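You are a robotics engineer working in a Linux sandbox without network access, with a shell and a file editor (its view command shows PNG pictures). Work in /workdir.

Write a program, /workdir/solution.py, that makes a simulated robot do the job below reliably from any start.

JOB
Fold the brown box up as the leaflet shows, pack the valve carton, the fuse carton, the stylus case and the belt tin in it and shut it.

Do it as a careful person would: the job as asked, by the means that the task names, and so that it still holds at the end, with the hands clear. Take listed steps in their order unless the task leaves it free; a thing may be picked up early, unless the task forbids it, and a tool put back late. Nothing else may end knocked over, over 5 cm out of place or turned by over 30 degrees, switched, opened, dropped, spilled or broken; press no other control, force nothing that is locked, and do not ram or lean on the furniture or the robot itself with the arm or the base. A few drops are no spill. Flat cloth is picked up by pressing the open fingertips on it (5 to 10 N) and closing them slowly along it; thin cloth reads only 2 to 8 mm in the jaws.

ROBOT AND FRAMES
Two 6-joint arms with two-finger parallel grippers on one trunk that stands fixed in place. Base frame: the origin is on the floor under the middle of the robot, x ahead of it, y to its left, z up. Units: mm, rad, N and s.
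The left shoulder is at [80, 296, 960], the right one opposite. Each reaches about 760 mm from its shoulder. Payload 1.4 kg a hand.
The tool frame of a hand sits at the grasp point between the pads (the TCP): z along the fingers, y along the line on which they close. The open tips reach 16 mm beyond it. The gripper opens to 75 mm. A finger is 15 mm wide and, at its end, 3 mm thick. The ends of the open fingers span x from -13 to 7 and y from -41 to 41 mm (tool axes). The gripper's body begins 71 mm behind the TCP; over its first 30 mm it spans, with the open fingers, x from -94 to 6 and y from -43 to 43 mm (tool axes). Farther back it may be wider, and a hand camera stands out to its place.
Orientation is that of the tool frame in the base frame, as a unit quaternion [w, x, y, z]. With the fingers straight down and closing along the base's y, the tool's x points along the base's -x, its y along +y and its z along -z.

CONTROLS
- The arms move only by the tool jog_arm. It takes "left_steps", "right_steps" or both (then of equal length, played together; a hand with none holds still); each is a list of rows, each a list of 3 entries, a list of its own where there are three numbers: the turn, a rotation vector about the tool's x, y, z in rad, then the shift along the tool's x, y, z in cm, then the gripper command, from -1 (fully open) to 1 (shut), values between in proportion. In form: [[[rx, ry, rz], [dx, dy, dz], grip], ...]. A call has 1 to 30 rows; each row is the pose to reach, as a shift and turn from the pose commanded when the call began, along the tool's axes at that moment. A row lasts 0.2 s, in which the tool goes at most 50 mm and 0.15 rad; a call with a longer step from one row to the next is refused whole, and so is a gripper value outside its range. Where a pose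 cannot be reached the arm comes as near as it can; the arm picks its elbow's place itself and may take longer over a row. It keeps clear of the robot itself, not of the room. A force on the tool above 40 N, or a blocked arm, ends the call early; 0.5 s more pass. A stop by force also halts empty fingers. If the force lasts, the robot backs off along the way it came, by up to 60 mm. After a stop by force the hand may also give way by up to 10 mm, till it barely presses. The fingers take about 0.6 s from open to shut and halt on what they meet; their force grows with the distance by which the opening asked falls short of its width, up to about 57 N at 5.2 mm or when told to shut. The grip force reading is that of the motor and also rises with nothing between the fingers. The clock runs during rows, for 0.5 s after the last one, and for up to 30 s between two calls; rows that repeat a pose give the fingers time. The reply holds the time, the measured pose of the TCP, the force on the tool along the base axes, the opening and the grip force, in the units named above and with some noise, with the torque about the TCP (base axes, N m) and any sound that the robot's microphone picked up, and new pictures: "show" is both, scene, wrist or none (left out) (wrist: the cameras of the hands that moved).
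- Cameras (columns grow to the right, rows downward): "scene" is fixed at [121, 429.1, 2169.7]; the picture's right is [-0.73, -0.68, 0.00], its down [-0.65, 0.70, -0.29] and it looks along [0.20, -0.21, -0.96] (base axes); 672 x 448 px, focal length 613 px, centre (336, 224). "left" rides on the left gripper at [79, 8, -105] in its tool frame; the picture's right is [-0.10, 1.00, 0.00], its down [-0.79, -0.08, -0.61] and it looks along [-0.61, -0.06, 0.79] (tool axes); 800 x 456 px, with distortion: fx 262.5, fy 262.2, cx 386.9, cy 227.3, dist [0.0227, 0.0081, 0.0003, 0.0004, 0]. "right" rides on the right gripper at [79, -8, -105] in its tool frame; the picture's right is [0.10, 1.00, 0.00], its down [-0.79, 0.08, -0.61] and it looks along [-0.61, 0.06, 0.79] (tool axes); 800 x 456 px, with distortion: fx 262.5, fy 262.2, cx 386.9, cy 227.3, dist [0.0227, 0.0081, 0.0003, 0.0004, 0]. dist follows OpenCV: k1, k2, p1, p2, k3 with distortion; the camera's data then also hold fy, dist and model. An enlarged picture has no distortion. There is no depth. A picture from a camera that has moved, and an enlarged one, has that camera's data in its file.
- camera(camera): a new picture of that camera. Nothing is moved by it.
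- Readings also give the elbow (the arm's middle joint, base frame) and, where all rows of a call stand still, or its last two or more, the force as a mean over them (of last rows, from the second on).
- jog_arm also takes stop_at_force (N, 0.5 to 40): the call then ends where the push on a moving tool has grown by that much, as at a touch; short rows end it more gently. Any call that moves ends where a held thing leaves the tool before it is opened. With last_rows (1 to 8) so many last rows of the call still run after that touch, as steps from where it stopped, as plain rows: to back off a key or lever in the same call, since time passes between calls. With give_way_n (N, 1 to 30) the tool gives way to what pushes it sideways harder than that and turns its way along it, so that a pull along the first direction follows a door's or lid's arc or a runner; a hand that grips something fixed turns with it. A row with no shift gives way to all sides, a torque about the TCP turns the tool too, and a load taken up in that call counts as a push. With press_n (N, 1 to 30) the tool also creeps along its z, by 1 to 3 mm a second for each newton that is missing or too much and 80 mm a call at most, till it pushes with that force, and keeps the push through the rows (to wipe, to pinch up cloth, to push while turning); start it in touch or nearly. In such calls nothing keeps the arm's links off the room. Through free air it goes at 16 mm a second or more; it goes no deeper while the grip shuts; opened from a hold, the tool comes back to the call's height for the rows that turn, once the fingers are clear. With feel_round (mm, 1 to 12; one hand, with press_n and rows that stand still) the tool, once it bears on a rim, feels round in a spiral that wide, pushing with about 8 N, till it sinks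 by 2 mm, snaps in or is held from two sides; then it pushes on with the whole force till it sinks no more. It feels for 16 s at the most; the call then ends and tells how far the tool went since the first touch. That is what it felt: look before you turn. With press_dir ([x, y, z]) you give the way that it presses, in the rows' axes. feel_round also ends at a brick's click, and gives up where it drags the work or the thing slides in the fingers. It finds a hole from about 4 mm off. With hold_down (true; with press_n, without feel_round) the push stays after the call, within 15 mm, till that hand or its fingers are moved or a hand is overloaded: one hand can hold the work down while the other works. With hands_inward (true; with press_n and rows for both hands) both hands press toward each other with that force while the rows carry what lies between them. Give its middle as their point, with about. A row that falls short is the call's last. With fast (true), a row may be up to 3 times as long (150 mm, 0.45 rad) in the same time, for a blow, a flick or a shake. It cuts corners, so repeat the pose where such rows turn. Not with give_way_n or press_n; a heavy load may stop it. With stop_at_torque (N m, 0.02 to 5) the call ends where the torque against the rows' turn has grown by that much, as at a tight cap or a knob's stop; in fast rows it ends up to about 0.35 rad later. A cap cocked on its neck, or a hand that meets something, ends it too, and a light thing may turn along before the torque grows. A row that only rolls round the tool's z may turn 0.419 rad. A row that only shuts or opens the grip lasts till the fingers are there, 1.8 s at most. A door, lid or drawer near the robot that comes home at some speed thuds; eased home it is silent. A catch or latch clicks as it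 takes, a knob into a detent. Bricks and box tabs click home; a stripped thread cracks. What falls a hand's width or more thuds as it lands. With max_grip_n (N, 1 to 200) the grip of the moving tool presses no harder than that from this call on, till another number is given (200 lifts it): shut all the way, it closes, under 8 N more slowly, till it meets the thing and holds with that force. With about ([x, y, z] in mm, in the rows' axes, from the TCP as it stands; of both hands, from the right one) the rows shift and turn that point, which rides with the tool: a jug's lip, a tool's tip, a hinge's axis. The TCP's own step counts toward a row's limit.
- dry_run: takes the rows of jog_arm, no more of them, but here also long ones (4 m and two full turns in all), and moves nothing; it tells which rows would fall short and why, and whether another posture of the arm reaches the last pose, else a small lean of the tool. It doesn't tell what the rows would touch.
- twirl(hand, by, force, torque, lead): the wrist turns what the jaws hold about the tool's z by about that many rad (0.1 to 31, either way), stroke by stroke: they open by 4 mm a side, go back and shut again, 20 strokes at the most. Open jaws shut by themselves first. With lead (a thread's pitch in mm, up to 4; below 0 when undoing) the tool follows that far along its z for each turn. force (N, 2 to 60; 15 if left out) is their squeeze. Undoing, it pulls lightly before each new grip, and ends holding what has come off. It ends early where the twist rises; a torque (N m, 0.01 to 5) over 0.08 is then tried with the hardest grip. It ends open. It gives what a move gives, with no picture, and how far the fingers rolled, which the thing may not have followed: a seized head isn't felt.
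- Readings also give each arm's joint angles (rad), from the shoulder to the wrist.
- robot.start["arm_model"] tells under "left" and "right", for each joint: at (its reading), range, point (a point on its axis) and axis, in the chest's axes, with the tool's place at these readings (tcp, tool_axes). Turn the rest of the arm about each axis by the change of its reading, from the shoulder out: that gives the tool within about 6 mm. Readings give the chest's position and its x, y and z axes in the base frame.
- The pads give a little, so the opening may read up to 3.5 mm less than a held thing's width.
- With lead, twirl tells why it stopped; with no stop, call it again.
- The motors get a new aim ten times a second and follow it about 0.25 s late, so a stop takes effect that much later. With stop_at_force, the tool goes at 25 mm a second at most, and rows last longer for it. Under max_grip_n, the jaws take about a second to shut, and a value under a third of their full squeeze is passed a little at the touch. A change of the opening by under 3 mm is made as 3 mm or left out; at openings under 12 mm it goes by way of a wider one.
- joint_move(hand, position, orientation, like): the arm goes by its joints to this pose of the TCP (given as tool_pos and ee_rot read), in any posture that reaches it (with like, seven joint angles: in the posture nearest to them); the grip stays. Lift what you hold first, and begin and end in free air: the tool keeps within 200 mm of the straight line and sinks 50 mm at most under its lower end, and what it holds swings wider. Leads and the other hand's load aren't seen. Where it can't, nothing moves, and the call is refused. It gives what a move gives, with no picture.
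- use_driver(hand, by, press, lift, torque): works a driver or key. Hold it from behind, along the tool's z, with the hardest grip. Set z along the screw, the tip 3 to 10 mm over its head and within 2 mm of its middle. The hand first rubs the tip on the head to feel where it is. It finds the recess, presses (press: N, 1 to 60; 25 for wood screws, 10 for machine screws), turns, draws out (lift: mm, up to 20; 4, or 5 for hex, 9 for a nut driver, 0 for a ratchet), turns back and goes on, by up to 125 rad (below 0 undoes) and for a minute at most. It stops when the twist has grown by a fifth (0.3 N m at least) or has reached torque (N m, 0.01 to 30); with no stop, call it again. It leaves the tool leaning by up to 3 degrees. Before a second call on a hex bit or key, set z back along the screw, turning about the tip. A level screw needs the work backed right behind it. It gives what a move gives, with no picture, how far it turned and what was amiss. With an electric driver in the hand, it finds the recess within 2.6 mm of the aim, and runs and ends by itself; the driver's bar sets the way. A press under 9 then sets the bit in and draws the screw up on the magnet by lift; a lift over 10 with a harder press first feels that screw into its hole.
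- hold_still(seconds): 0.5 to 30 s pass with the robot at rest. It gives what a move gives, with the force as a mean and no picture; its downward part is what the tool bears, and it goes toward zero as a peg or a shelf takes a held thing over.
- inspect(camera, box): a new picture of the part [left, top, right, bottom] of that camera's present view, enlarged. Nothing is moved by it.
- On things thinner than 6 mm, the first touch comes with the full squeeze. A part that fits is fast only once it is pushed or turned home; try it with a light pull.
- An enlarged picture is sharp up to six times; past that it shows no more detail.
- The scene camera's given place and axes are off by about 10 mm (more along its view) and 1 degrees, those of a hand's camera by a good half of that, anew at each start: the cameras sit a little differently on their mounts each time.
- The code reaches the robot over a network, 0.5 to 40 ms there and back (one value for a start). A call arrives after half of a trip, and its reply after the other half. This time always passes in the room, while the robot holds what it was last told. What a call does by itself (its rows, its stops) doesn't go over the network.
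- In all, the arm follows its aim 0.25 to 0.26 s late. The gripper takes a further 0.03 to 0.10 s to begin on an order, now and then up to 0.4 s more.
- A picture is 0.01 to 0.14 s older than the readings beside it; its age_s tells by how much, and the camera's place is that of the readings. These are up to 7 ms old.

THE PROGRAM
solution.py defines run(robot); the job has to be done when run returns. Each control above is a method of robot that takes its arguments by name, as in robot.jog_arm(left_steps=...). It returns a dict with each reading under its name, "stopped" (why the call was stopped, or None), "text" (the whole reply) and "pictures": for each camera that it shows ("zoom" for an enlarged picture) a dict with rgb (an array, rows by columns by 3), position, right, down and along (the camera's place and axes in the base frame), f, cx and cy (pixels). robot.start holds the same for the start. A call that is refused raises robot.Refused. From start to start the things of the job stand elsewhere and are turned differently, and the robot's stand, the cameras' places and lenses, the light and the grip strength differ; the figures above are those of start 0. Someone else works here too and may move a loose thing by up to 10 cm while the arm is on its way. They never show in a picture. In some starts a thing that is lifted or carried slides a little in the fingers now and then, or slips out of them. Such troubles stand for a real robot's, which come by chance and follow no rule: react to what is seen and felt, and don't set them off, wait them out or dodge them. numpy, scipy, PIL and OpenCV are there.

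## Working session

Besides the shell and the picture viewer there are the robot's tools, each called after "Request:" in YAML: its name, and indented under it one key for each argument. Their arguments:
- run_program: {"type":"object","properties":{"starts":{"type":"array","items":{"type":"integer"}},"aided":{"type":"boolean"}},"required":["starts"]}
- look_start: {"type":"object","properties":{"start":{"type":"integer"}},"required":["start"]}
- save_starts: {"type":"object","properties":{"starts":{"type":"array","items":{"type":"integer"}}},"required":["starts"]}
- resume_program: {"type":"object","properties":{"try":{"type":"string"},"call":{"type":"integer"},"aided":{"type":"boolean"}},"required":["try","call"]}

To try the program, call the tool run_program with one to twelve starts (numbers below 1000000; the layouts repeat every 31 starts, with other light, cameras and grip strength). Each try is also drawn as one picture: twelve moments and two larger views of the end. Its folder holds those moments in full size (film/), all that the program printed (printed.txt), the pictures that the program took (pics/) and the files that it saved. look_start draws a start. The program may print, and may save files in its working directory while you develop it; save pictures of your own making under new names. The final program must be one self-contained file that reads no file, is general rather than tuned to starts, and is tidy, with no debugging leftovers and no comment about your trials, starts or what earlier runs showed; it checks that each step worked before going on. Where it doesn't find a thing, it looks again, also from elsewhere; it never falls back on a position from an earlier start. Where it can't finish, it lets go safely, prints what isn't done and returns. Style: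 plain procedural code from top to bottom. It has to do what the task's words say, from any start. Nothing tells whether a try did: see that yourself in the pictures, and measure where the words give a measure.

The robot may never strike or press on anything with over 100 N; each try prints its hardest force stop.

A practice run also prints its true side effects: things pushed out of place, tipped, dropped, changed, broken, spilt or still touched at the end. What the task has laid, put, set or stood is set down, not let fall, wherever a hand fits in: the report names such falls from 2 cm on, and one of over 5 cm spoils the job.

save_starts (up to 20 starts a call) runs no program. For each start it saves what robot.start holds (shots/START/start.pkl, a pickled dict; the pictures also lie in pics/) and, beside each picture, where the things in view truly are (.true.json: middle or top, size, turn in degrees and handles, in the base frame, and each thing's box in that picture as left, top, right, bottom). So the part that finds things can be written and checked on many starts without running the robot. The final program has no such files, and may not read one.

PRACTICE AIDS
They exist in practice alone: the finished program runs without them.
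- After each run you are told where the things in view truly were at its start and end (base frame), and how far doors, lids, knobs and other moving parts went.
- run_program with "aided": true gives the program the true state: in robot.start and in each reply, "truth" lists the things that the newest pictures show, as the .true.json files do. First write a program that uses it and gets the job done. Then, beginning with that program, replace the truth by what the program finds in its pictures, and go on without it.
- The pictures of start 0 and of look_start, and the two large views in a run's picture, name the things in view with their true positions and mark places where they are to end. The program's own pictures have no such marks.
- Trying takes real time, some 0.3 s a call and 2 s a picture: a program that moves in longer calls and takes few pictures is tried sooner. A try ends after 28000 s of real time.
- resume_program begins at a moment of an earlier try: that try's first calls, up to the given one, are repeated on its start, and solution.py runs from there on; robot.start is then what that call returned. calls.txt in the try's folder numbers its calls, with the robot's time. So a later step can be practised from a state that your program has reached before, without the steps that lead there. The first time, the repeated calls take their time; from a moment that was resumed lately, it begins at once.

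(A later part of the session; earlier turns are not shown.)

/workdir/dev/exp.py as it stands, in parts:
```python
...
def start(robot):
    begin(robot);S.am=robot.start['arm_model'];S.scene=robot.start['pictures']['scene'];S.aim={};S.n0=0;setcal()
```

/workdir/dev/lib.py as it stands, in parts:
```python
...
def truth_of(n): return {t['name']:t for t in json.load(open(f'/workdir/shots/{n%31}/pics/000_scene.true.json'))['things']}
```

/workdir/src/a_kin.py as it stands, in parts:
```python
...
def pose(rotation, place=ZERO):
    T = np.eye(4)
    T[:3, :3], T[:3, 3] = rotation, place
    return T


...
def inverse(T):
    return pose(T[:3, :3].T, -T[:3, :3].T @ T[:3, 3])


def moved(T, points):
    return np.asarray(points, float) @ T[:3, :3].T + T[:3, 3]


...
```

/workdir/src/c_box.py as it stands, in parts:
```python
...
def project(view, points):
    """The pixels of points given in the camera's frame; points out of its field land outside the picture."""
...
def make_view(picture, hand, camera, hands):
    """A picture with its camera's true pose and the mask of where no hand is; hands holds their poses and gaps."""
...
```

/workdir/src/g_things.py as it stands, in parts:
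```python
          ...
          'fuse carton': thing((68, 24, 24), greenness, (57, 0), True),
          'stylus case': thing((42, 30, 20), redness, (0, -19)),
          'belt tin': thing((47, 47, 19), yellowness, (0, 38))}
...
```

```bash
cd /workdir; cat src/f_fold.py
```

```text
# ---------------------------------------------------------------- sides, wings and the lid's flap

# For each flap: a point on its crease, its length, the angle to fold it to, how often, and the least rest wanted.
FLAPS = {'left side': ((-96.5, 0), 48, 138, 3, 71), 'right side': ((96.5, 0), 48, 138, 3, 71),
         'left lid wing': ((-92.2, 193), 41, 128, 1, 55), 'right lid wing': ((92.2, 193), 41, 128, 1, 55),
         'lid flap': ((-10, 246), 39.6, 110, 1, 44)}
RAISED, SQUARE = 22, 88


def flap(name, side):
    """A flap as the left hand works on it, with its camera to one side or the other along the crease."""
    crease, length, top, times, rest = FLAPS[name]
    out = PANELS[name].out
    return SimpleNamespace(name=name, crease=np.r_[crease, 0], length=length, top=top, times=times, rest=rest, out=out,
                           outward=heading(out), camera_side=out + 90 * side, side=side)


def on_base(f, depth):
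    """A point of the panel that carries the flap, that far from the crease."""
    return (f.crease - depth * f.outward)[:2]


def near_flap(f):
    return 0.5 * f.crease[:2] + [0, 0.25 * f.crease[1]]


def pinned(f, depth, lean, gap, press=0, push=0, height=2.8, asked=None, share=1.0, **pace):
    """The inner fingertip on the base, depth from the crease, and the hand leaning over the base."""
    middle = f.crease + f.outward * (gap / 2 * cos(lean) - depth) + Z * (height + gap / 2 * sin(lean))
    return way(hand_pose(middle, f.camera_side, lean, f.out + 180), gap if asked is None else asked,
               -press * Z - push * f.outward, [0, -f.side * gap / 2 * share, 0], **pace)


def pinned_to(f, depth, out, height, press, **options):
    """As pinned, with the outer fingertip that far out from the crease and that high."""
    return pinned(f, depth, atan2(height - 2.8, out + depth), min(OPEN, np.hypot(out + depth, height - 2.8)), press, **options)


def land(f, depth, lean, press, share):
    move('left', [pinned(f, depth, lean, OPEN, height=8, stride=12), pinned(f, depth, lean, OPEN, height=6, rows=2),
                  pinned(f, depth, lean, OPEN, 0, height=2, rows=2), pinned(f, depth, lean, OPEN, 3, 0, 2, share=share, rows=2),
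                  pinned(f, depth, lean, OPEN, press, share=share, rows=4)])


def gap_at_edge(f, depth, angle, lean):
    """The opening at a lean, when the flap's edge, met at angle, stays on the same spot of the outer finger."""
    spot = (depth + f.length * cos(angle)) * sin(2.5) + f.length * sin(angle) * cos(2.5)
    now = lean + np.degrees(np.arcsin(min(1, (spot + depth * sin(lean)) / f.length)))
    return depth * cos(lean) + f.length * cos(now - lean), now


def pry(f, depth, angle, tilt, press):
    """With the base pinned, the outer finger catches the flap's edge and the hand tilts; gives the likely rest."""
    closed = dict(press=press, push=3, asked=0)
    gap = gap_at_edge(f, depth, angle, -2.5)[0]
    move('left', [pinned(f, depth, -2.5, gap, share=0.5, rows=rows, **closed) for rows in (1, 4)], grip=12)
    move('left', [pinned(f, depth, lean, gap_at_edge(f, depth, angle, lean)[0], **closed) for lean, in ramp(6, (-2.5, tilt))], grip=12)
    move('left', [pinned(f, depth, tilt - 5, OPEN, 10, rows=2), pinned(f, depth, -2.5, OPEN, 6, share=0.5, rows=4)])
    return 0.57 * (gap_at_edge(f, depth, angle, tilt)[1] - 9)


def by_faces(f, angle, radius):
    """The flap, standing at angle, between the fingers, whose tips are radius from the crease."""
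    tips = f.crease + HALF_CARD * Z + radius * (Z * sin(angle) + f.outward * cos(angle))
    return hand_pose(tips, f.camera_side, angle - 90, f.out + 180)


def scoop(f, angle, lean):
    """The waypoints that take the outer finger under the raised edge and shut the jaws, and the radius of the grip."""
    depth = min(18, (f.length * sin(angle) - 1.5) / cos(lean))
    up, across = f.outward * sin(lean) + Z * cos(lean), Z * sin(lean) - f.outward * cos(lean)

    def at(now, gap, off=ZERO):
        edge = f.crease + f.length * (f.outward * cos(now) + Z * sin(now))
        return hand_pose(edge - depth * up + across * gap / 2 + off, f.camera_side, lean, f.out)

    def needed(now):
        return (depth * cos(now + lean) + 2.8) / sin(now + lean)

    path = [way(at(angle, 60, 14 * f.outward + 35 * Z), 60), way(at(angle, 60, 14 * f.outward + 8 * Z), 60, stride=12),
            way(at(angle, 60, 10 * f.outward), 60, rows=2), way(at(angle, needed(angle) + 8), needed(angle) + 8, rows=6)]
    path += [way(at(now, needed(now)), needed(now) - 3 if needed(now) > 11 else 0) for now in np.linspace(angle, 90 - lean, 7)]
    return path + [way(by_faces(f, 90 - lean, f.length - depth), 0)], f.length - depth


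def raise_flap(name):
    """Pries a flat flap up until it stays high enough for a finger to get under it."""
    if S.angles[name] >= RAISED:
        return True
    depth = min(27, OPEN - FLAPS[name][1] - 7)
    wishes = [plan([pinned(f, depth, -2.5, OPEN), pinned(f, depth, 34, 45), pinned(f, depth, -2.5, OPEN, height=30)]
                   + scoop(f, 24, 15)[0][1::5], rests=[on_base(f, depth - 8), on_base(f, 60)], flap=f)
              for f in (flap(name, 1), flap(name, -1))]
    f = arrange(wishes, near_flap(wishes[0].flap)).flap
    park('right')
    travel('left', pinned(f, depth, -2.5, OPEN, height=30).pose, OPEN)
    angle = max(0, S.angles[name])
    for tilt in (18, 32) if angle < 8 else (35,):
        land(f, depth, -2.5, 19, 0.4)
        angle = pry(f, depth, angle, tilt, 19)
    move('left', [pinned(f, depth, -2.5, OPEN, height=4, rows=3), pinned(f, depth, -2.5, OPEN, height=45)])
    S.angles[name] = min(angle, 25)
    look(focus=near_flap(f), doubtful={name: (0, 60)})
    return S.angles[name] >= RAISED


def fold_flap(name):
    """Takes a raised flap by its faces and bends it well past upright, so that it stays up."""
    if S.angles[name] >= FLAPS[name][4]:
        return True
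    if not raise_flap(name):
        return False
    angle = S.angles[name]
    wishes = [plan(scoop(f, angle, min(lean, 88 - angle))[0][::2], rests=[on_base(f, 50)], worth=worth, flap=f, lean=min(lean, 88 - angle))
              for lean, worth in ((20, 0), (14, -8)) for f in (flap(name, 1), flap(name, -1))]
    chosen = arrange(wishes, near_flap(wishes[0].flap))
    f, (path, radius) = chosen.flap, scoop(chosen.flap, S.angles[name], chosen.lean)
    park('right')
    travel('left', path[0].pose, 60)
    move('left', path[1:])
    clamp('left', 1, 5, name)
    loose = 82 if f.times > 1 else 72
    move('left', [way(by_faces(f, loose, radius), rows=2)])
    S.angles[name] = loose
    arrange([plan([way(by_faces(f, now, reach), 30) for now, reach in ((f.top, radius), (110, radius), (loose, radius + 35))],
                  rests=[on_base(f, 110)])], held=way(by_faces(f, loose, radius), 0))
    for _ in range(f.times):
        move('left', [way(by_faces(f, now, radius)) for now in [*np.arange(loose + 3, f.top, 6.5), f.top, f.top]])
        move('left', [way(by_faces(f, now, radius)) for now in [*np.arange(f.top, loose, -6.5), loose]])
    leave_hold('left', 30, 35)
    S.angles[name] = f.rest + 6
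    look(focus=near_flap(f), doubtful={name: (15, 100)})
    return S.angles[name] >= f.rest


def flattening(f, angle, depth=46, press=19):
    """The waypoints along which the outer finger lays a wing flat on the lid, and those that let it up again."""
    down = []
    for now, lean in [(angle, 6)] + ramp(8, (angle, 120), (6, 31)):
        gap = depth * cos(lean) + f.length * cos(now - lean) if now - lean < 90 else depth * sin(now) / sin(now - lean)
        down.append(pinned(f, depth, lean, min(gap, OPEN), press, 4))
    down += [pinned_to(f, depth, 25 * cos(now) + 1.4 * sin(now), 1.4 + 25 * sin(now) - 1.4 * cos(now), press, push=4) for now in (130, 140, 150)]
    down += [pinned_to(f, depth + 3, -26, 9, press, share=0), pinned_to(f, depth + 10, -27, 6, press, share=-0.5),
             pinned_to(f, depth + 10, -27, 4, press + 2, share=-1, rows=3)]
    up = [pinned_to(f, depth + 5, -26, 9, press, share=0)]
    up += [pinned_to(f, depth, out, height, 0.8 * press) for out, height in ((-22, 13), (-14, 21), (-4, 24), (8, 22))]
    return down, up + [pinned(f, depth, 8, 72, 0.6 * press, rows=3)]


def flatten_wing(name):
    """Creases a wing flat onto the lid; it then stands square by itself and goes into the box with the lid."""
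    if S.angles[name] >= SQUARE:
        return True
    if not fold_flap(name):
        return False
    wishes = [plan([pinned(f, 46, 6, OPEN, height=48)] + flattening(f, 65)[0][::4], rests=[on_base(f, 5), on_base(f, 70)], flap=f)
              for f in (flap(name, 1), flap(name, -1))]
    f = arrange(wishes, near_flap(wishes[0].flap)).flap
    angle = S.angles[name]
    first = min(46, 63 - f.length * cos(angle))
    park('right')
    travel('left', pinned(f, first, 6, OPEN, height=48).pose, OPEN)
    move('left', [pinned(f, first, 6, OPEN, height=9, stride=12), pinned(f, 46, 6, OPEN, height=8, rows=3)])
    for _ in range(3 if angle < 80 else 2):
        land(f, 46, 6, 19, 1)
        for path in flattening(f, angle):
            move('left', path)
        angle = max(angle, 85)
    move('left', [pinned(f, 46, 8, 72, rows=2), pinned(f, 46, 8, 72, height=55, stride=15)])
    S.angles[name] = 92
    look(focus=near_flap(f), doubtful={name: (50, 115)})
    return S.angles[name] >= SQUARE


# ---------------------------------------------------------------- the ears

EARS = {'left front ear': (-1, -1), 'right front ear': (1, -1), 'right back ear': (1, 1), 'left back ear': (-1, 1)}
EAR_TOP, EAR_REST = 140, 68


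def ear_grip(name, angle):
    """An ear, turned inward by angle, between the fingers, which come down along its side."""
    x_sign, y_sign = EARS[name]
    up, inward = np.array([x_sign * cos(84), 0, sin(84)]), np.array([-x_sign * sin(84), 0, cos(84)])
    along = y_sign * Y * cos(angle) + inward * sin(angle)
    tips = np.array([96.5 * x_sign, 65.8 * y_sign, HALF_CARD]) + 23 * up + (32 if x_sign < 0 else 42) * along
    return pose(np.c_[x_sign * along, np.cross(-up, x_sign * along), -up], tips)


def fold_ear(name):
    first = float(np.clip(S.angles[name], 0, 80))
    take_hold('left', ear_grip(name, first), 36, 1, 5, name)
    for start in (first, 80, 80):
        move('left', [way(ear_grip(name, angle)) for angle in [*np.arange(start + 6, EAR_TOP, 6), EAR_TOP, EAR_TOP]])
        move('left', [way(ear_grip(name, angle)) for angle in np.arange(EAR_TOP, 79, -6)])
    leave_hold('left', 30)
    S.angles[name] = 77


def fold_ears():
    """The right hand holds the blank down by its front end while the left one turns each ear inward."""
    open_ears = [name for name in EARS if S.angles[name] < EAR_REST]
    if not open_ears:
        return True
    paths = [way(backed_out(ear_grip(name, angle), back), 36) for name in open_ears for angle, back in ((0, 42), (0, 0), (70, 0), (EAR_TOP, 0))]
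    holds = [(hand_pose([0, -158, 3.5], 180, lean, -80), worth) for lean, worth in ((45, 0), (38, -10))]
    T = arrange([plan(paths, [way(T, 0), way(raised(T, 30), 0)], [(0, -158)], worth, hold=T) for T, worth in holds]).hold
    travel('left', eased('left', S.box @ hand_pose([-60, 70, 110], 180)), frame=WORLD)
    travel('right', raised(T, 30), 0)
    move('right', [way(raised(T, 8), stride=15), way(T, rows=3), way(T, force=-3 * Z, rows=2), way(T, force=-15 * Z, rows=3)])
    for name in open_ears:
        fold_ear(name)
    move('right', [way(T, rows=3), way(raised(T, 70))])
    look(doubtful={name: (0, 100) for name in open_ears})
    return all(S.angles[name] >= EAR_REST for name in EARS)


# ---------------------------------------------------------------- the front wall

def along_strip(angle):
    return np.array([0, -cos(angle), sin(angle)])


def off_strip(angle):
    return np.array([0, sin(angle), cos(angle)])


def straddle(middle, lean, slant):
    """The jaws along the box's y and the camera to the left; the hand leans backward by lean, and to the left by slant."""
    return slanted(hand_pose(middle, 180, lean, 90), slant)


def fingertip(tip, finger, lean, gap, slant, force=ZERO, **pace):
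    """A waypoint for one fingertip of the right hand: finger is 1 for the rear one and -1 for the front one."""
    T = straddle(np.asarray(tip, float), lean, slant)
    return way(shift(-finger * gap / 2 * T[:3, 1]) @ T, gap, force, [0, finger * gap / 2, 0], **pace)


def holding_side(angle=89, press=0, rows=1):
    """The left hand on the left side, leaning back out of the right hand's way."""
    return way(side_grip('left side', angle, 30, 90, 26), None, [0, -press / 6, -press], rows=rows)


def under_front_wall(angle, slant, force=0):
    tip = [5, -69, HALF_CARD] + 35 * along_strip(angle) - HALF_CARD * off_strip(angle)
    return fingertip(tip, -1, -46, OPEN, slant, force * off_strip(angle))


def raise_front_wall():
    """The left hand lifts the blank's front end, and a finger of the right hand goes under it and pushes it upright."""
    if S.angles['front wall'] >= 28:
        return True

    def entry(slant):
        return [fingertip([5, y, z], -1, -50, OPEN, slant, stride=9) for y, z in ((-192, 45), (-190, 18), (-172, 16), (-125, 6), (-103, 6))]

    tilted = turn(X, -5, 285 * Y) @ holding_side(68).pose
    slant = arrange([plan([holding_side(), way(backed_out(holding_side(78).pose, 42), 36), way(tilted)],
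                          entry(slant) + [under_front_wall(90, slant)], [(-70, 0), (0, -69), (0, 170)], worth, slant=slant)
                     for slant, worth in ((10, 0), (20, -8))], (0, -20)).slant
    take_hold('left', holding_side(S.angles['left side'] + 2).pose, 36, 1, 5, 'left side')
    path = entry(slant)
    travel('right', path[0].pose, OPEN)
    play([way(tilted, rows=5), way(tilted, rows=2)], [way(path[1].pose, at=path[1].at, rows=5)])
    move('right', path[2:])
    play([holding_side(rows=5), holding_side(press=18, rows=4)], [way(path[-1].pose, force=5 * Z, at=path[-1].at, rows=7)])
    follow('right', [(under_front_wall(angle, slant), off_strip(angle)) for angle in range(20, 91, 10)], 6, 14)
    move('right', [under_front_wall(angle, slant, force) for angle, force in ramp(5, (90, 45), (7, 0))]
         + [fingertip([5, y, z], -1, -48, OPEN, slant, stride=12) for y, z in ((-125, 17), (-185, 28), (-215, 60))])
    move('left', [holding_side(80, rows=4)])
    leave_hold('left', 30)
    S.angles['front wall'] = 38
    look(focus=(0, -30), doubtful={'front wall': (0, 70)})
    return S.angles['front wall'] >= 28


def on_inner_wall(front, top, inner, reach):
    """The point of the inner wall's outer face that lies reach from its crease."""
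    total = front + top + inner
    return ([5, -69, HALF_CARD] + 48 * along_strip(front) + 7 * along_strip(front + top) + reach * along_strip(total)
            - HALF_CARD * off_strip(total))


def rolling(first, slant):
    """The steps in which the rear finger stands the front wall up, bends its top over, and takes the inner wall down."""
    def step(tip, lean, gap, push):
        return fingertip(tip, 1, lean, gap, slant), off_strip(push)

    up = [step(on_inner_wall(front, bend, bend, 14), lean, gap, front + 2 * bend)
          for front, bend, lean, gap in ramp(6, (first, 90), (0, 5), (-50, -40), (10, 50))]
    over = [step(on_inner_wall(90, top, 8, 14), lean, 50, 96 + 0.8 * top) for top, lean in ramp(9, (5, 104), (-40, -15))]
    across = [step(on_inner_wall(90, 90, inner, reach), -15, 50, push) for inner, reach, push in ((5, 21, 145), (10, 28, 150), (25, 28, 190))]
    across += [step(on_inner_wall(90, 95, 35, 28), lean, gap, 200) for lean, gap in ramp(2, (-15, -5), (50, 37))]
    return up, over, across + [step([5, -34, height], -5, 37, 180) for height in (24, 18, 12, 6, 3)]


def look_at_front_wall():
    upright = ('left side', 'right side', 'left front ear', 'right front ear')
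    caught = {'front wall': 90, 'wall top': 81, 'inner wall': 98, **dict.fromkeys(upright, 90)}
    sprung = {'front wall': 50, 'wall top': 45, 'inner wall': 55, **dict.fromkeys(upright, 78)}
    ranges = {'front wall': (0, 70)}
    look(focus=(0, -20), guesses=[(caught, {}), (sprung, ranges), ({**sprung, 'wall top': 15, 'inner wall': 10}, ranges)])


def front_wall_is_rolled():
    return S.angles['front wall'] > 80 and S.angles['wall top'] + S.angles['inner wall'] > 165


def roll_front_wall():
    """Rolls the front wall's strip over the ears and squeezes the inner wall against them."""
    if front_wall_is_rolled():
        return True
    if not raise_front_wall():
        return False
    first = S.angles['front wall'] - 5

    def entry(slant):
        touch = on_inner_wall(first, S.angles['wall top'], S.angles['inner wall'], 14)
        return [fingertip(touch + off, 1, -50, 10, slant, stride=10) for off in ([0, -56, 25], [0, -48, -2], [0, -2, -2])]

    def squeezed(gap, slant, height=4):
        return straddle([5, gap / 2 - 70.4, height], -3, slant)

    slant = arrange([plan([holding_side(), way(backed_out(holding_side(78).pose, 42), 36)],
                          entry(slant) + [point for steps in rolling(first, slant) for point, _ in steps[::-4]] + [way(squeezed(25, slant, 60), 25)],
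                          [(-70, 0), (0, -69)], worth, slant=slant) for slant, worth in ((10, 0), (20, -8))], (0, -20)).slant
    take_hold('left', holding_side(S.angles['left side'] + 2).pose, 36, 1, 5, 'left side')
    move('left', [holding_side(rows=3), holding_side(press=18, rows=4)])
    path = entry(slant)
    travel('right', path[0].pose, 10)
    move('right', path[1:])
    up, over, down = rolling(first, slant)
    follow('right', up, 1, 8)
    follow('right', over, 6, 22)
    follow('right', down, 6, 16)
    S.heard = ''
    move('right', [way(squeezed(gap, slant), 0) for gap in (37, 30, 20, 10, 10, 10, 10)])
    move('right', [way(squeezed(10, slant, 10), 25, rows=3), way(squeezed(10, slant, 10), rows=2), way(squeezed(10, slant, 80), stride=15)])
    move('left', [holding_side(rows=2), holding_side(88, rows=2)])
    leave_hold('left', 30)
    look_at_front_wall()
    return front_wall_is_rolled()


def on_wall_top(x, slant, lean=-10):
    return straddle([x, -64.5, 51], lean, slant)


def press_wall_top(places):
    slant = arrange([plan(right=[way(raised(on_wall_top(x, slant), up), 0) for x in places for up in (0, 25)],
                          rests=[(x, -69) for x in places], worth=worth, slant=slant) for slant, worth in ((10, 0), (25, -5))]).slant
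    park('left')
    travel('right', raised(on_wall_top(places[0], slant), 22), 0)
    for x in places:
        T = on_wall_top(x, slant)
        move('right', [way(raised(T, 12), stride=15), way(T, rows=3), way(T, force=-23 * Z, rows=8), way(T, force=-23 * Z, rows=2),
                       way(T, rows=4), way(raised(T, 20), rows=2)])


def lock_tabs():
    """Presses the front wall's top down until both tabs have clicked into the floor."""
    for places in ([5], [-45, 45]):
        if S.heard.count('click') < 2:
            press_wall_top(places)
    return S.heard.count('click') >= 2


# ---------------------------------------------------------------- the back wall

def raise_back_wall():
    """Tips the tray onto its back wall and down again, which creases the back wall so that it stays up."""
    if S.angles['back wall'] >= 22:
        return True

    def tipped(angle, slant, press=0):
        T = turn(X, -angle, PANELS['back wall'].crease) @ straddle([0, -65.5, 26], 0, slant)
        return way(T, 0, -press * Z, moved(inverse(T), 112 * Y))

    slant = arrange([plan([tipped(angle, slant) for angle in (84, 0, 42)] + [way(backed_out(tipped(0, slant).pose, 42), 40)],
                          rests=[(-60, 69), (60, 69), (-60, 135), (60, 135)], worth=worth, slant=slant)
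                     for slant, worth in ((20, 0), (8, -4), (30, -4))]).slant
    park('right')
    take_hold('left', tipped(0, slant).pose, 40, 6, 12, 'front wall')
    move('left', [tipped(angle, slant, min(12, angle)) for angle in [*range(4, 85, 4), 84]])
    move('left', [tipped(angle, slant, max(0, angle / 4 - 10)) for angle in [*range(84, -1, -6), 0, 0]])
    leave_hold('left', 30)
    S.angles.update({'back wall': 33, 'lid': 17})
    look(doubtful={'back wall': (0, 60), 'lid': (0, 40)})
    return S.angles['back wall'] >= 22
```

```bash
cd /workdir; cat dev/lid4_ok.py; cat dev/t_things.py; cat dev/hooks.py; cat dev/mkres.py; cat dev/lg.sh; cat mk2.sh
```

```text
EX=np.array([1.,0,0]);EY=np.array([0,1.,0])
def el(D): return np.array([0,cos(D),sin(D)])
def nl(D): return np.array([0,-sin(D),cos(D)])
def lidp(x,bw,lid,s,d=-1.4): return np.array([x,69,1.4])+48*el(bw)+s*el(bw+lid)+d*nl(bw+lid)
def flapp(x,lid,fl,rho): return lidp(x,90,lid,129,0)+rho*el(90+lid+fl)-1.4*nl(90+lid+fl)
def peek():
    call('camera',camera='left');s=state();call('camera',camera='right');print('    ',s,state())
def onA(a,ax,roll,g=75):
    """hand with the front edge of finger A at a; axis elevation ax; roll 0: finger B to the left, camera to the front"""
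    u=el(ax);j=-EX*cos(roll)+nl(ax)*sin(roll);c=nl(ax)*cos(roll)+EX*sin(roll);R=np.c_[c,np.cross(-u,c),-u]
    T=pose(R,a+j*g/2-6*c);return T,ap(inv(T),a),ap(inv(T),a+j*g)
def raiser(x,bw,lid,F,roll=0,side=0,s=74,**k):
    D=bw+lid;ax=max(82,D-35)
    a=lidp(x,bw,lid,129)-44*el(ax) if D<ax else lidp(x,bw,lid,np.interp(D,[82,110],[85,s]))
    T,A,B=onA(a,ax,roll);f=F*nl(max(D,88)+10)
    return W(T,75,f+side*EX,(A*F+B*side*1.5)/(F+side*1.5),**k)
def wallhold(side=0,N=15,x=15,**k): return W(rhand(np.array([x,-58,50.5]),-56,0,beta=0),0,np.array([-side,3.*(N>5),-N]),**k)
def closelid(b0=34,l0=17,w0=64):
    T0=inv(S.B)@raiser(-55,b0,l0,1)[0];T0[1,3]+=16;travel('left',T0,75,z=200)
    T=inv(S.B)@wallhold()[0];travel('right',up(T,25),0);play(right=[W(up(T,8),0,n=2),W(T,n=3),wallhold(N=4,n=2)]);play('hold',right=[wallhold(n=5)])
    play('raise',left=[raiser(-55,a,b,F) for a,b,F in lin(14,(b0,90),(l0,26),(1.8,2.8))]);peek()
    play('roll',left=[raiser(-55,90,26,2.8,r) for r in (5,10,15,15)]);peek()
    xa=lambda xb,r:xb+75*cos(r)
    P=list(lin(3,(-127,-108),(15,18),(0,1.5)))+list(lin(6,(-108,-90),(18,27),(1.5,7)))+[(-90,27,7)]
    play('wing',left=[raiser(xa(xb,r),90,26,2.4,r,F) for xb,r,F in P],right=[wallhold(.7*F) for _,_,F in P]);peek()
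    play('down',left=[raiser(xa(-90,27),90,b,3.2,27,7) for b in (31,36,41,46,51,55,55)]);peek()
    play('loose',left=[raiser(xa(-92,27),90,56,4.5,27,0,n=4),raiser(-32,90,56,4.5,12,n=3)],right=[wallhold(0,n=4)]);peek()
def keeper(x,lid,s,ax,roll,g,N,H=0,beta=0,**k):
    a=lidp(x-6*sin(-roll),90,lid,s);T,A,B=onA(a,ax,roll,g);T=about(rotv(T[:3,1]*rad(-beta)),a)@T;return W(T,g,np.array([0,-H,-N]),(A*N+B*H)/(N+H+1e-6),**k)
def backer(x,lid,N,H,s=50,**k):
    a=lidp(x,90,lid,s);d=np.array([x,71.5,38])-a;return keeper(x,lid,s,90+deg(np.arctan2(d[2],d[1])),-90,np.linalg.norm(d),N,H,beta=14,**k)
def poker(x,lid,fl,F,off=O,rho=28,**k):
    p=flapp(x,lid,fl,rho);r=np.array([x,69,49.4])-p;return W(rhand(p+off,-48,0,beta=0),0,F*r/np.linalg.norm(r)-.5*Z*(F>0),**k)
def edger(x,lid,fl,F,e=12,off=O,ax=None,**k):
    """closed fingers, the outer face on the flap's free edge, the tip e beyond it"""
    ax=ax or max(100,lid+fl-90+24);p=flapp(x,lid,fl,39.6);r=np.array([x,69,49.4])-p
    return W(rhand(p+off-e*el(ax-10)-np.array([0,2.3,0]),90-ax,0,beta=0),0,F*r/np.linalg.norm(r),**k)
def horn(x,y,z,F,lean=24,D=0,**k): return W(rhand(np.array([x,y,z]),-lean,0,beta=0),0,np.array([0,F,-D]),**k)
def pusher(x,bw,lid,s,f,g=0,ax=55,**k):
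    D=bw+lid;beta=np.interp(D,[50,120],[27,14]);a=lidp(x,bw,lid,s) if D>ax+10 else lidp(x,bw,lid,129)-(129-s)*el(ax+10)
    a=a+2.3*cos(np.clip(D-ax-10,0,90))*EY;T,A,B=onA(a+6*EX,ax,-90,g);T=about(rotv(T[:3,1]*rad(-beta)),a)@T;return W(T,g,f,A,**k)
def tuck(x=-10):
    resetbox();b0,l0=33,17
    T0=inv(S.B)@pusher(x,b0,l0,105,O)[0];T0[1,3]+=22;travel('left',T0,0,z=200)
    T=inv(S.B)@wallhold(x=x)[0];travel('right',up(T,25),0);play(right=[W(up(T,8),0,n=2),W(T,n=3),wallhold(N=4,x=x,n=2)]);play('hold',right=[wallhold(x=x,n=5)])
    play('raise',left=[pusher(x,a,b,s,F*nl(max(a+b,65)+10)) for a,b,s,F in lin(14,(b0,90),(l0,30),(105,76),(1.5,2.6))]);peek()
    play('lower',left=[pusher(x,90,b,s,F*el(d),g) for b,s,F,d,g in lin(10,(30,58),(76,50),(2.6,4.2),(220,268),(0,60))]+[backer(x,58,4.2,0,n=3)]);peek();resetbox()
    T=inv(S.B)@S.aim['right'][0];play('unload',right=[W(T,n=4),W(up(T,7),n=2),W(pose(np.eye(3),[0,-55,14])@T,v=15)]);peek();resetbox()
    if 20<ang('LID')<45:return
    P=[(46,1),(54,2),(62,3),(70,3.8),(78,4.4),(86,4.8),(94,5.2)]
    def tipat(fl):
        p=flapp(x,64,fl,39.6);return p[1]-2,max(57,p[2]-14)
    play(right=[horn(x,-118,tipat(46)[1],0,n=2),horn(x,-104,tipat(46)[1],0,n=2)]);peek()
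    play('tuck',left=[backer(x,60,4.2,F*.7,n=2) for _,F in P],right=[horn(x,*tipat(fl),F,D=F*.22,n=2) for fl,F in P]);peek()
    play('dip',left=[backer(x,64,5.5,4,n=7)],right=[horn(x,-49,56,5.5,n=4),horn(x,-50,42,5.5,n=3)]);peek();resetbox()
    play('in',left=[backer(x,74,10,1,n=4),backer(x,80,14,0,n=4)],right=[horn(x,-54,42,2,n=4),horn(x,-54,42,0,n=4)]);peek();resetbox()
    play('free',left=[backer(x,86,12,0,n=4)],right=[horn(x,-62,58,0,n=4),horn(x,-80,100,0,n=4)]);peek();resetbox()
    T=inv(S.B)@S.aim['left'][0];play('off',left=[W(T,n=5),W(up(T,90),v=10)]);peek();call('hold_still',seconds=15);peek()
def run(robot):
    resume(robot)
    try: tuck()
    finally: save()
exec(open('/workdir/dev/lib.py').read())
import time
tiles=[];S.errors={h:np.zeros(15) for h in HANDS}
for n in map(int,sys.argv[1:] or range(31)):
    s=pickle.load(open(f'/workdir/shots/{n}/start.pkl','rb'));S.reading=s;T=truth_of(n);b=T['brown box'];S.box=on_table(*b['centre'][:2],b['yaw'])
    for hand in HANDS:
        p=s['pictures'][hand];cam=pose(np.array([p['right'],p['down'],p['along']]).T,p['position'])
        view=make_view(p,hand,cam,{h:(read_pose(h),75) for h in HANDS})
        cells=np.dstack([MAP_X,MAP_Y,MAP_X*0+TABLE])[(MAP_X>360)&(MAP_X<570)&(MAP_Y>-200)&(MAP_Y<400)];px=project(view,moved(inverse(cam),cells));c=lookup(view.rgb,px)[lookup(view.room,px)>10]+3
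        if len(c)<200:continue
        br=c[:,0]/c[:,2];S.grey={hand:np.median(c[br<np.percentile(br,15)],0)}
        im=np.ascontiguousarray(p['rgb'][...,::-1]);im=cv2.resize(im,None,fx=2,fy=2);out=[];P=[];t=time.time()
        for name,item in THINGS.items():
            F=sightings(view,name)
            for sc,Tt in F:
                d=np.linalg.norm(Tt[:2,3]-T[name]['centre'][:2]) if name in T else -1
                dy=(planar(Tt)[2]-T[name]['yaw']+90)%180-90 if name in T and not item.round else 0
                out.append(f'{name[0]}{sc:.2f}/{d:.0f}/{dy:.0f}'+('m' if Tt[2,3]<745 else ''))
                if sc>.3:
                    o=[(item.length/2*cos(a),item.length/2*sin(a),item.height) for a in range(0,360,15)] if item.round else [(a*item.length/2,b*item.width/2,item.height) for a,b in((1,1),(1,-1),(-1,-1),(-1,1))]
                    q=project(view,moved(inverse(cam)@Tt,o))*2+.5;cv2.polylines(im,[np.rint(q).astype('i4')],True,(255,0,255),1);P.append(q)
        if out:print(n,hand[0],S.grey[hand],' '.join(out),f'{time.time()-t:.1f}s')
        if len(P)>=3:
            P=np.vstack(P);l,t_=np.maximum(P.min(0).astype(int)-25,0);r,b_=P.max(0).astype(int)+25;c=im[t_:b_,l:r];k=300/max(c.shape[:2]);c=cv2.resize(c,None,fx=k,fy=k,interpolation=cv2.INTER_AREA);o=np.zeros((302,302,3),'u1');o[:c.shape[0],:c.shape[1]]=c;cv2.putText(o,f'{n}{hand[0]}',(5,20),0,.6,(0,255,255),2);tiles.append(o)
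tiles=tiles[:20];tiles+=[tiles[0]*0]*(-len(tiles)%5)
cv2.imwrite('/workdir/pics/m.png',np.vstack([np.hstack(tiles[i:i+5]) for i in range(0,len(tiles),5)]))
# ======== development only
import pickle, time, traceback, sys, zlib, base64
np.set_printoptions(precision=0, suppress=True, linewidth=200)
D = SimpleNamespace(calls=0, truth={}, seen={}, t0=time.time(), step=-1, first=0, last=99, states={}, log=open('log.txt', 'w'), views=[], rows=0, tries=6)
SHORT = dict(zip(NAMES[1:], 'FW WT IW BW LID FL LS LB LF LW RS RB RF RW'.split()))
_ask, _run, _attempt, _look, _arrange, _calibrate, _table_picture, _match_box = ask, run, attempt, look, arrange, calibrate, table_picture, match_box
def log(*a): print(*a, file=D.log, flush=True)
def nums(v): return '[' + ' '.join(f'{x:.0f}' for x in v) + ']'
def ask(control, **k):
    D.calls += 1
    r = _ask(control, **k); s = ''
    for t in r.get('truth', []):
        D.truth[t['name']] = t; n = t['name'][10:]
        if n in SHORT and abs(t['now'] - D.seen.get(n, 0)) > 1.5: D.seen[n] = t['now']; s += f" {SHORT[n]}{t['now']:.0f}"
        if n not in SHORT and 'centre' in t and t['name'] != 'brown box inside':
            c = np.r_[t['centre'], t.get('yaw', 0), t.get('tilt', 0)]
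            if abs(c - D.seen.get(t['name'], c if t['name'] != 'brown box' else 0)).max() > 1.5: s += f" {t['name'].split()[0]}{nums(c)}"; D.seen[t['name']] = c
            D.seen.setdefault(t['name'], c)
    names = [f for f in (sys._getframe(i).f_code.co_name for i in range(1, 8) if i < len(traceback.extract_stack())) if f not in ('ask', 'send', 'play', 'move', 'attempt', 'run', '<module>', '<listcomp>')]
    R = getattr(S, 'box', WORLD)[:3, :3].T
    for h in HANDS:
        if h + '_steps' in k: s = f" {h[0].upper()} d{nums(R @ (true_pose(h) - S.aim[h].pose)[:3, 3])} F{nums(R @ r[h + '_contact_force'])} g{opening(h)}/{squeeze(h):.0f}" + s
    if r.get('heard'): s += f" HEARD {r['heard']}"
    if r.get('stopped'): s += f" STOP {r['stopped'][:80]}"
    log(f"#{D.calls} {'<'.join(names[:2])}{s}")
    return r
def match_box(view, angles, doubtful, *a):
    fit = _match_box(view, angles, doubtful, *a)
    log(f'   fit match {fit.match:.2f} support {fit.support} doubt {fit.place_doubt:.1f}', {SHORT[n]: (round(fit.angles[n]), round(float(fit.doubt[n]), 1)) for n in doubtful})
    D.views.append((D.calls, view.pose, S.box, dict(angles), doubtful, {h: (true_pose(h), opening(h)) for h in HANDS}, dict(D.truth)))
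    return fit
def look(*a, **k):
    _look(*a, **k); b = D.truth.get('brown box'); s = ''
    if b:
        s = 'err ' + nums(planar(S.box) - planar(on_table(*b['centre'][:2], b['yaw']) @ shift([0, 1.9, 0])))
        s += ''.join(f" {SHORT[n]}{S.angles[n]:.0f}/{D.seen[n]:.0f}" for n in D.seen if n in SHORT and abs(S.angles[n] - D.seen[n]) > 3)
    log('   LOOK', nums(planar(S.box)), s); D.states[f'c{D.calls}'] = state()
def arrange(w, *a, **k):
    c = _arrange(w, *a, **k); log('   PLAN', nums(planar(S.box)), f'margin {margins(planar(S.box)[None], c)[0]:.0f} worth {c.worth}', getattr(getattr(c, 'flap', 0), 'camera_side', '')); return c
def state(): return zlib.compress(pickle.dumps(({k: v for k, v in vars(S).items() if k != 'robot' and k != 'reading'}, D.calls, D.seen, {k: v for k, v in S.reading.items() if k not in ('pictures', 'truth')})))
def attempt(what, *a):
    D.step += 1
    if not D.first <= D.step <= D.last: return True
    D.states[D.step] = state(); log(f'== {D.step} {what}'); c = D.calls
    step, n = a[0], [0]
    def counted(*b):
        n[0] += 1
        if n[0] > D.tries: raise RuntimeError('dev: enough tries')
        return step(*b)
    ok = _attempt(what, step if step is survey else counted, *a[1:]); D.states[D.step + 1] = state(); D.summary.append(f'{D.step}:{D.calls - c}' + ('' if ok else ' FAILED')); return ok
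def calibrate(shots, tips):
    D.cost = _calibrate(shots, tips); return D.cost
def table_picture(shots):
    c = _table_picture(shots); log('   CAL', len(shots), f'cost {D.cost:.0f}', *[S.errors[h].round(1).tolist() for h in HANDS]); np.save('map.npy', c.astype('f2')); return c
def run(robot):
    D.summary = []
    try: _run(robot)
    except Exception: print(traceback.format_exc()[-900:] if 'dev: enough' not in traceback.format_exc()[-30:] else 'enough tries')
    pickle.dump((D.states, D.views), open('states.pkl', 'wb'))
    print(' '.join(D.summary), f'real {time.time()-D.t0:.0f}s cpu {time.process_time():.0f}s')
"""mkres.py RUN FIRST[:CALL] [LAST] [TRIES] [files]: solution.py that goes on from step FIRST of that run (or from the look at CALL)"""
import sys,pickle,zlib,base64,glob,os
run=glob.glob(f'/workdir/runs/{sys.argv[1]}*')[0];first,_,call=sys.argv[2].partition(':');first=int(first);last=int(sys.argv[3]) if len(sys.argv)>3 else 99
tries=int(sys.argv[4]) if len(sys.argv)>4 else 6
blob=pickle.load(open(run+'/states.pkl','rb'))[0]['c'+call if call else first]
open('/workdir/dev/resume.py','w').write(f'''
_begin = begin
def begin(robot):
    st, D.calls, D.seen, S.reading = pickle.loads(zlib.decompress(base64.b64decode({base64.b64encode(blob)!r})))
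    vars(S).update(st); S.robot = robot; D.first, D.last, D.tries = {first}, {last}, {tries}
    vars(S).setdefault('packed', [])
''')
os.system('/workdir/mk2.sh dev/hooks.py '+' '.join(sys.argv[5:])+' dev/resume.py');print('resume',os.path.basename(run),'call',pickle.loads(zlib.decompress(blob))[1])
#!/bin/bash
# lg.sh RUN [from call] [to call]
f=$(ls -d /workdir/runs/$1*| head -1)/log.txt
awk -v a=${2:-0} -v b=${3:-99999} '/^#/{n=substr($1,2)+0} n>=a&&n<=b' $f | grep -v "travel<look\|travel<park\|snapshot\|travel<take_hold\|let_go\|get_clear" | sed 's/<roll_front_wall//; s/ F\[/F[/g' | cut -c1-170
#!/bin/bash
cd /workdir; cat src/*.py "$@" > solution.py; python3 -m py_compile solution.py; python3 -m pyflakes solution.py 2>/dev/null | head
```

```bash
cd /workdir; cat > dev/t_crop.py <<'EOF'
exec(open('/workdir/dev/lib.py').read())
tiles=[]
for n in range(31):
    s=pickle.load(open(f'/workdir/shots/{n}/start.pkl','rb'));T=truth_of(n)
    p=s['pictures']['right'];cam=pose(np.array([p['right'],p['down'],p['along']]).T,p['position'])
    view=make_view(p,'right',cam,{})
    c=moved(inverse(cam),T['stylus case']['centre'])
    q=project(view,c)
    if c[2]<380 and 60<q[0]<740 and 60<q[1]<396:
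        x,y=q.astype(int);im=cv2.resize(p['rgb'][y-55:y+55,x-55:x+55,::-1],None,fx=2.7,fy=2.7,interpolation=cv2.INTER_CUBIC);cv2.putText(im,f'{n}',(5,20),0,.6,(0,255,255),2);tiles.append(im)
tiles=tiles[:10];tiles+=[tiles[0]*0]*(-len(tiles)%5)
cv2.imwrite('/workdir/pics/m.png',np.vstack([np.hstack(tiles[i:i+5]) for i in range(0,len(tiles),5)]))
EOF
python3 dev/t_crop.py; cat dev/lib.py
```

```text
"""loads src/*.py as a module namespace for offline work"""
import glob,pickle,sys,json,numpy as np
exec(''.join(open(f).read() for f in sorted(glob.glob('/workdir/src/*.py'))),globals())
np.set_printoptions(precision=1,suppress=True,linewidth=200)
def load_survey(d):
    st,shots=pickle.load(open(d+'/survey.pkl','rb'));vars(S).update(st);return shots
def truth_of(n): return {t['name']:t for t in json.load(open(f'/workdir/shots/{n%31}/pics/000_scene.true.json'))['things']}
```

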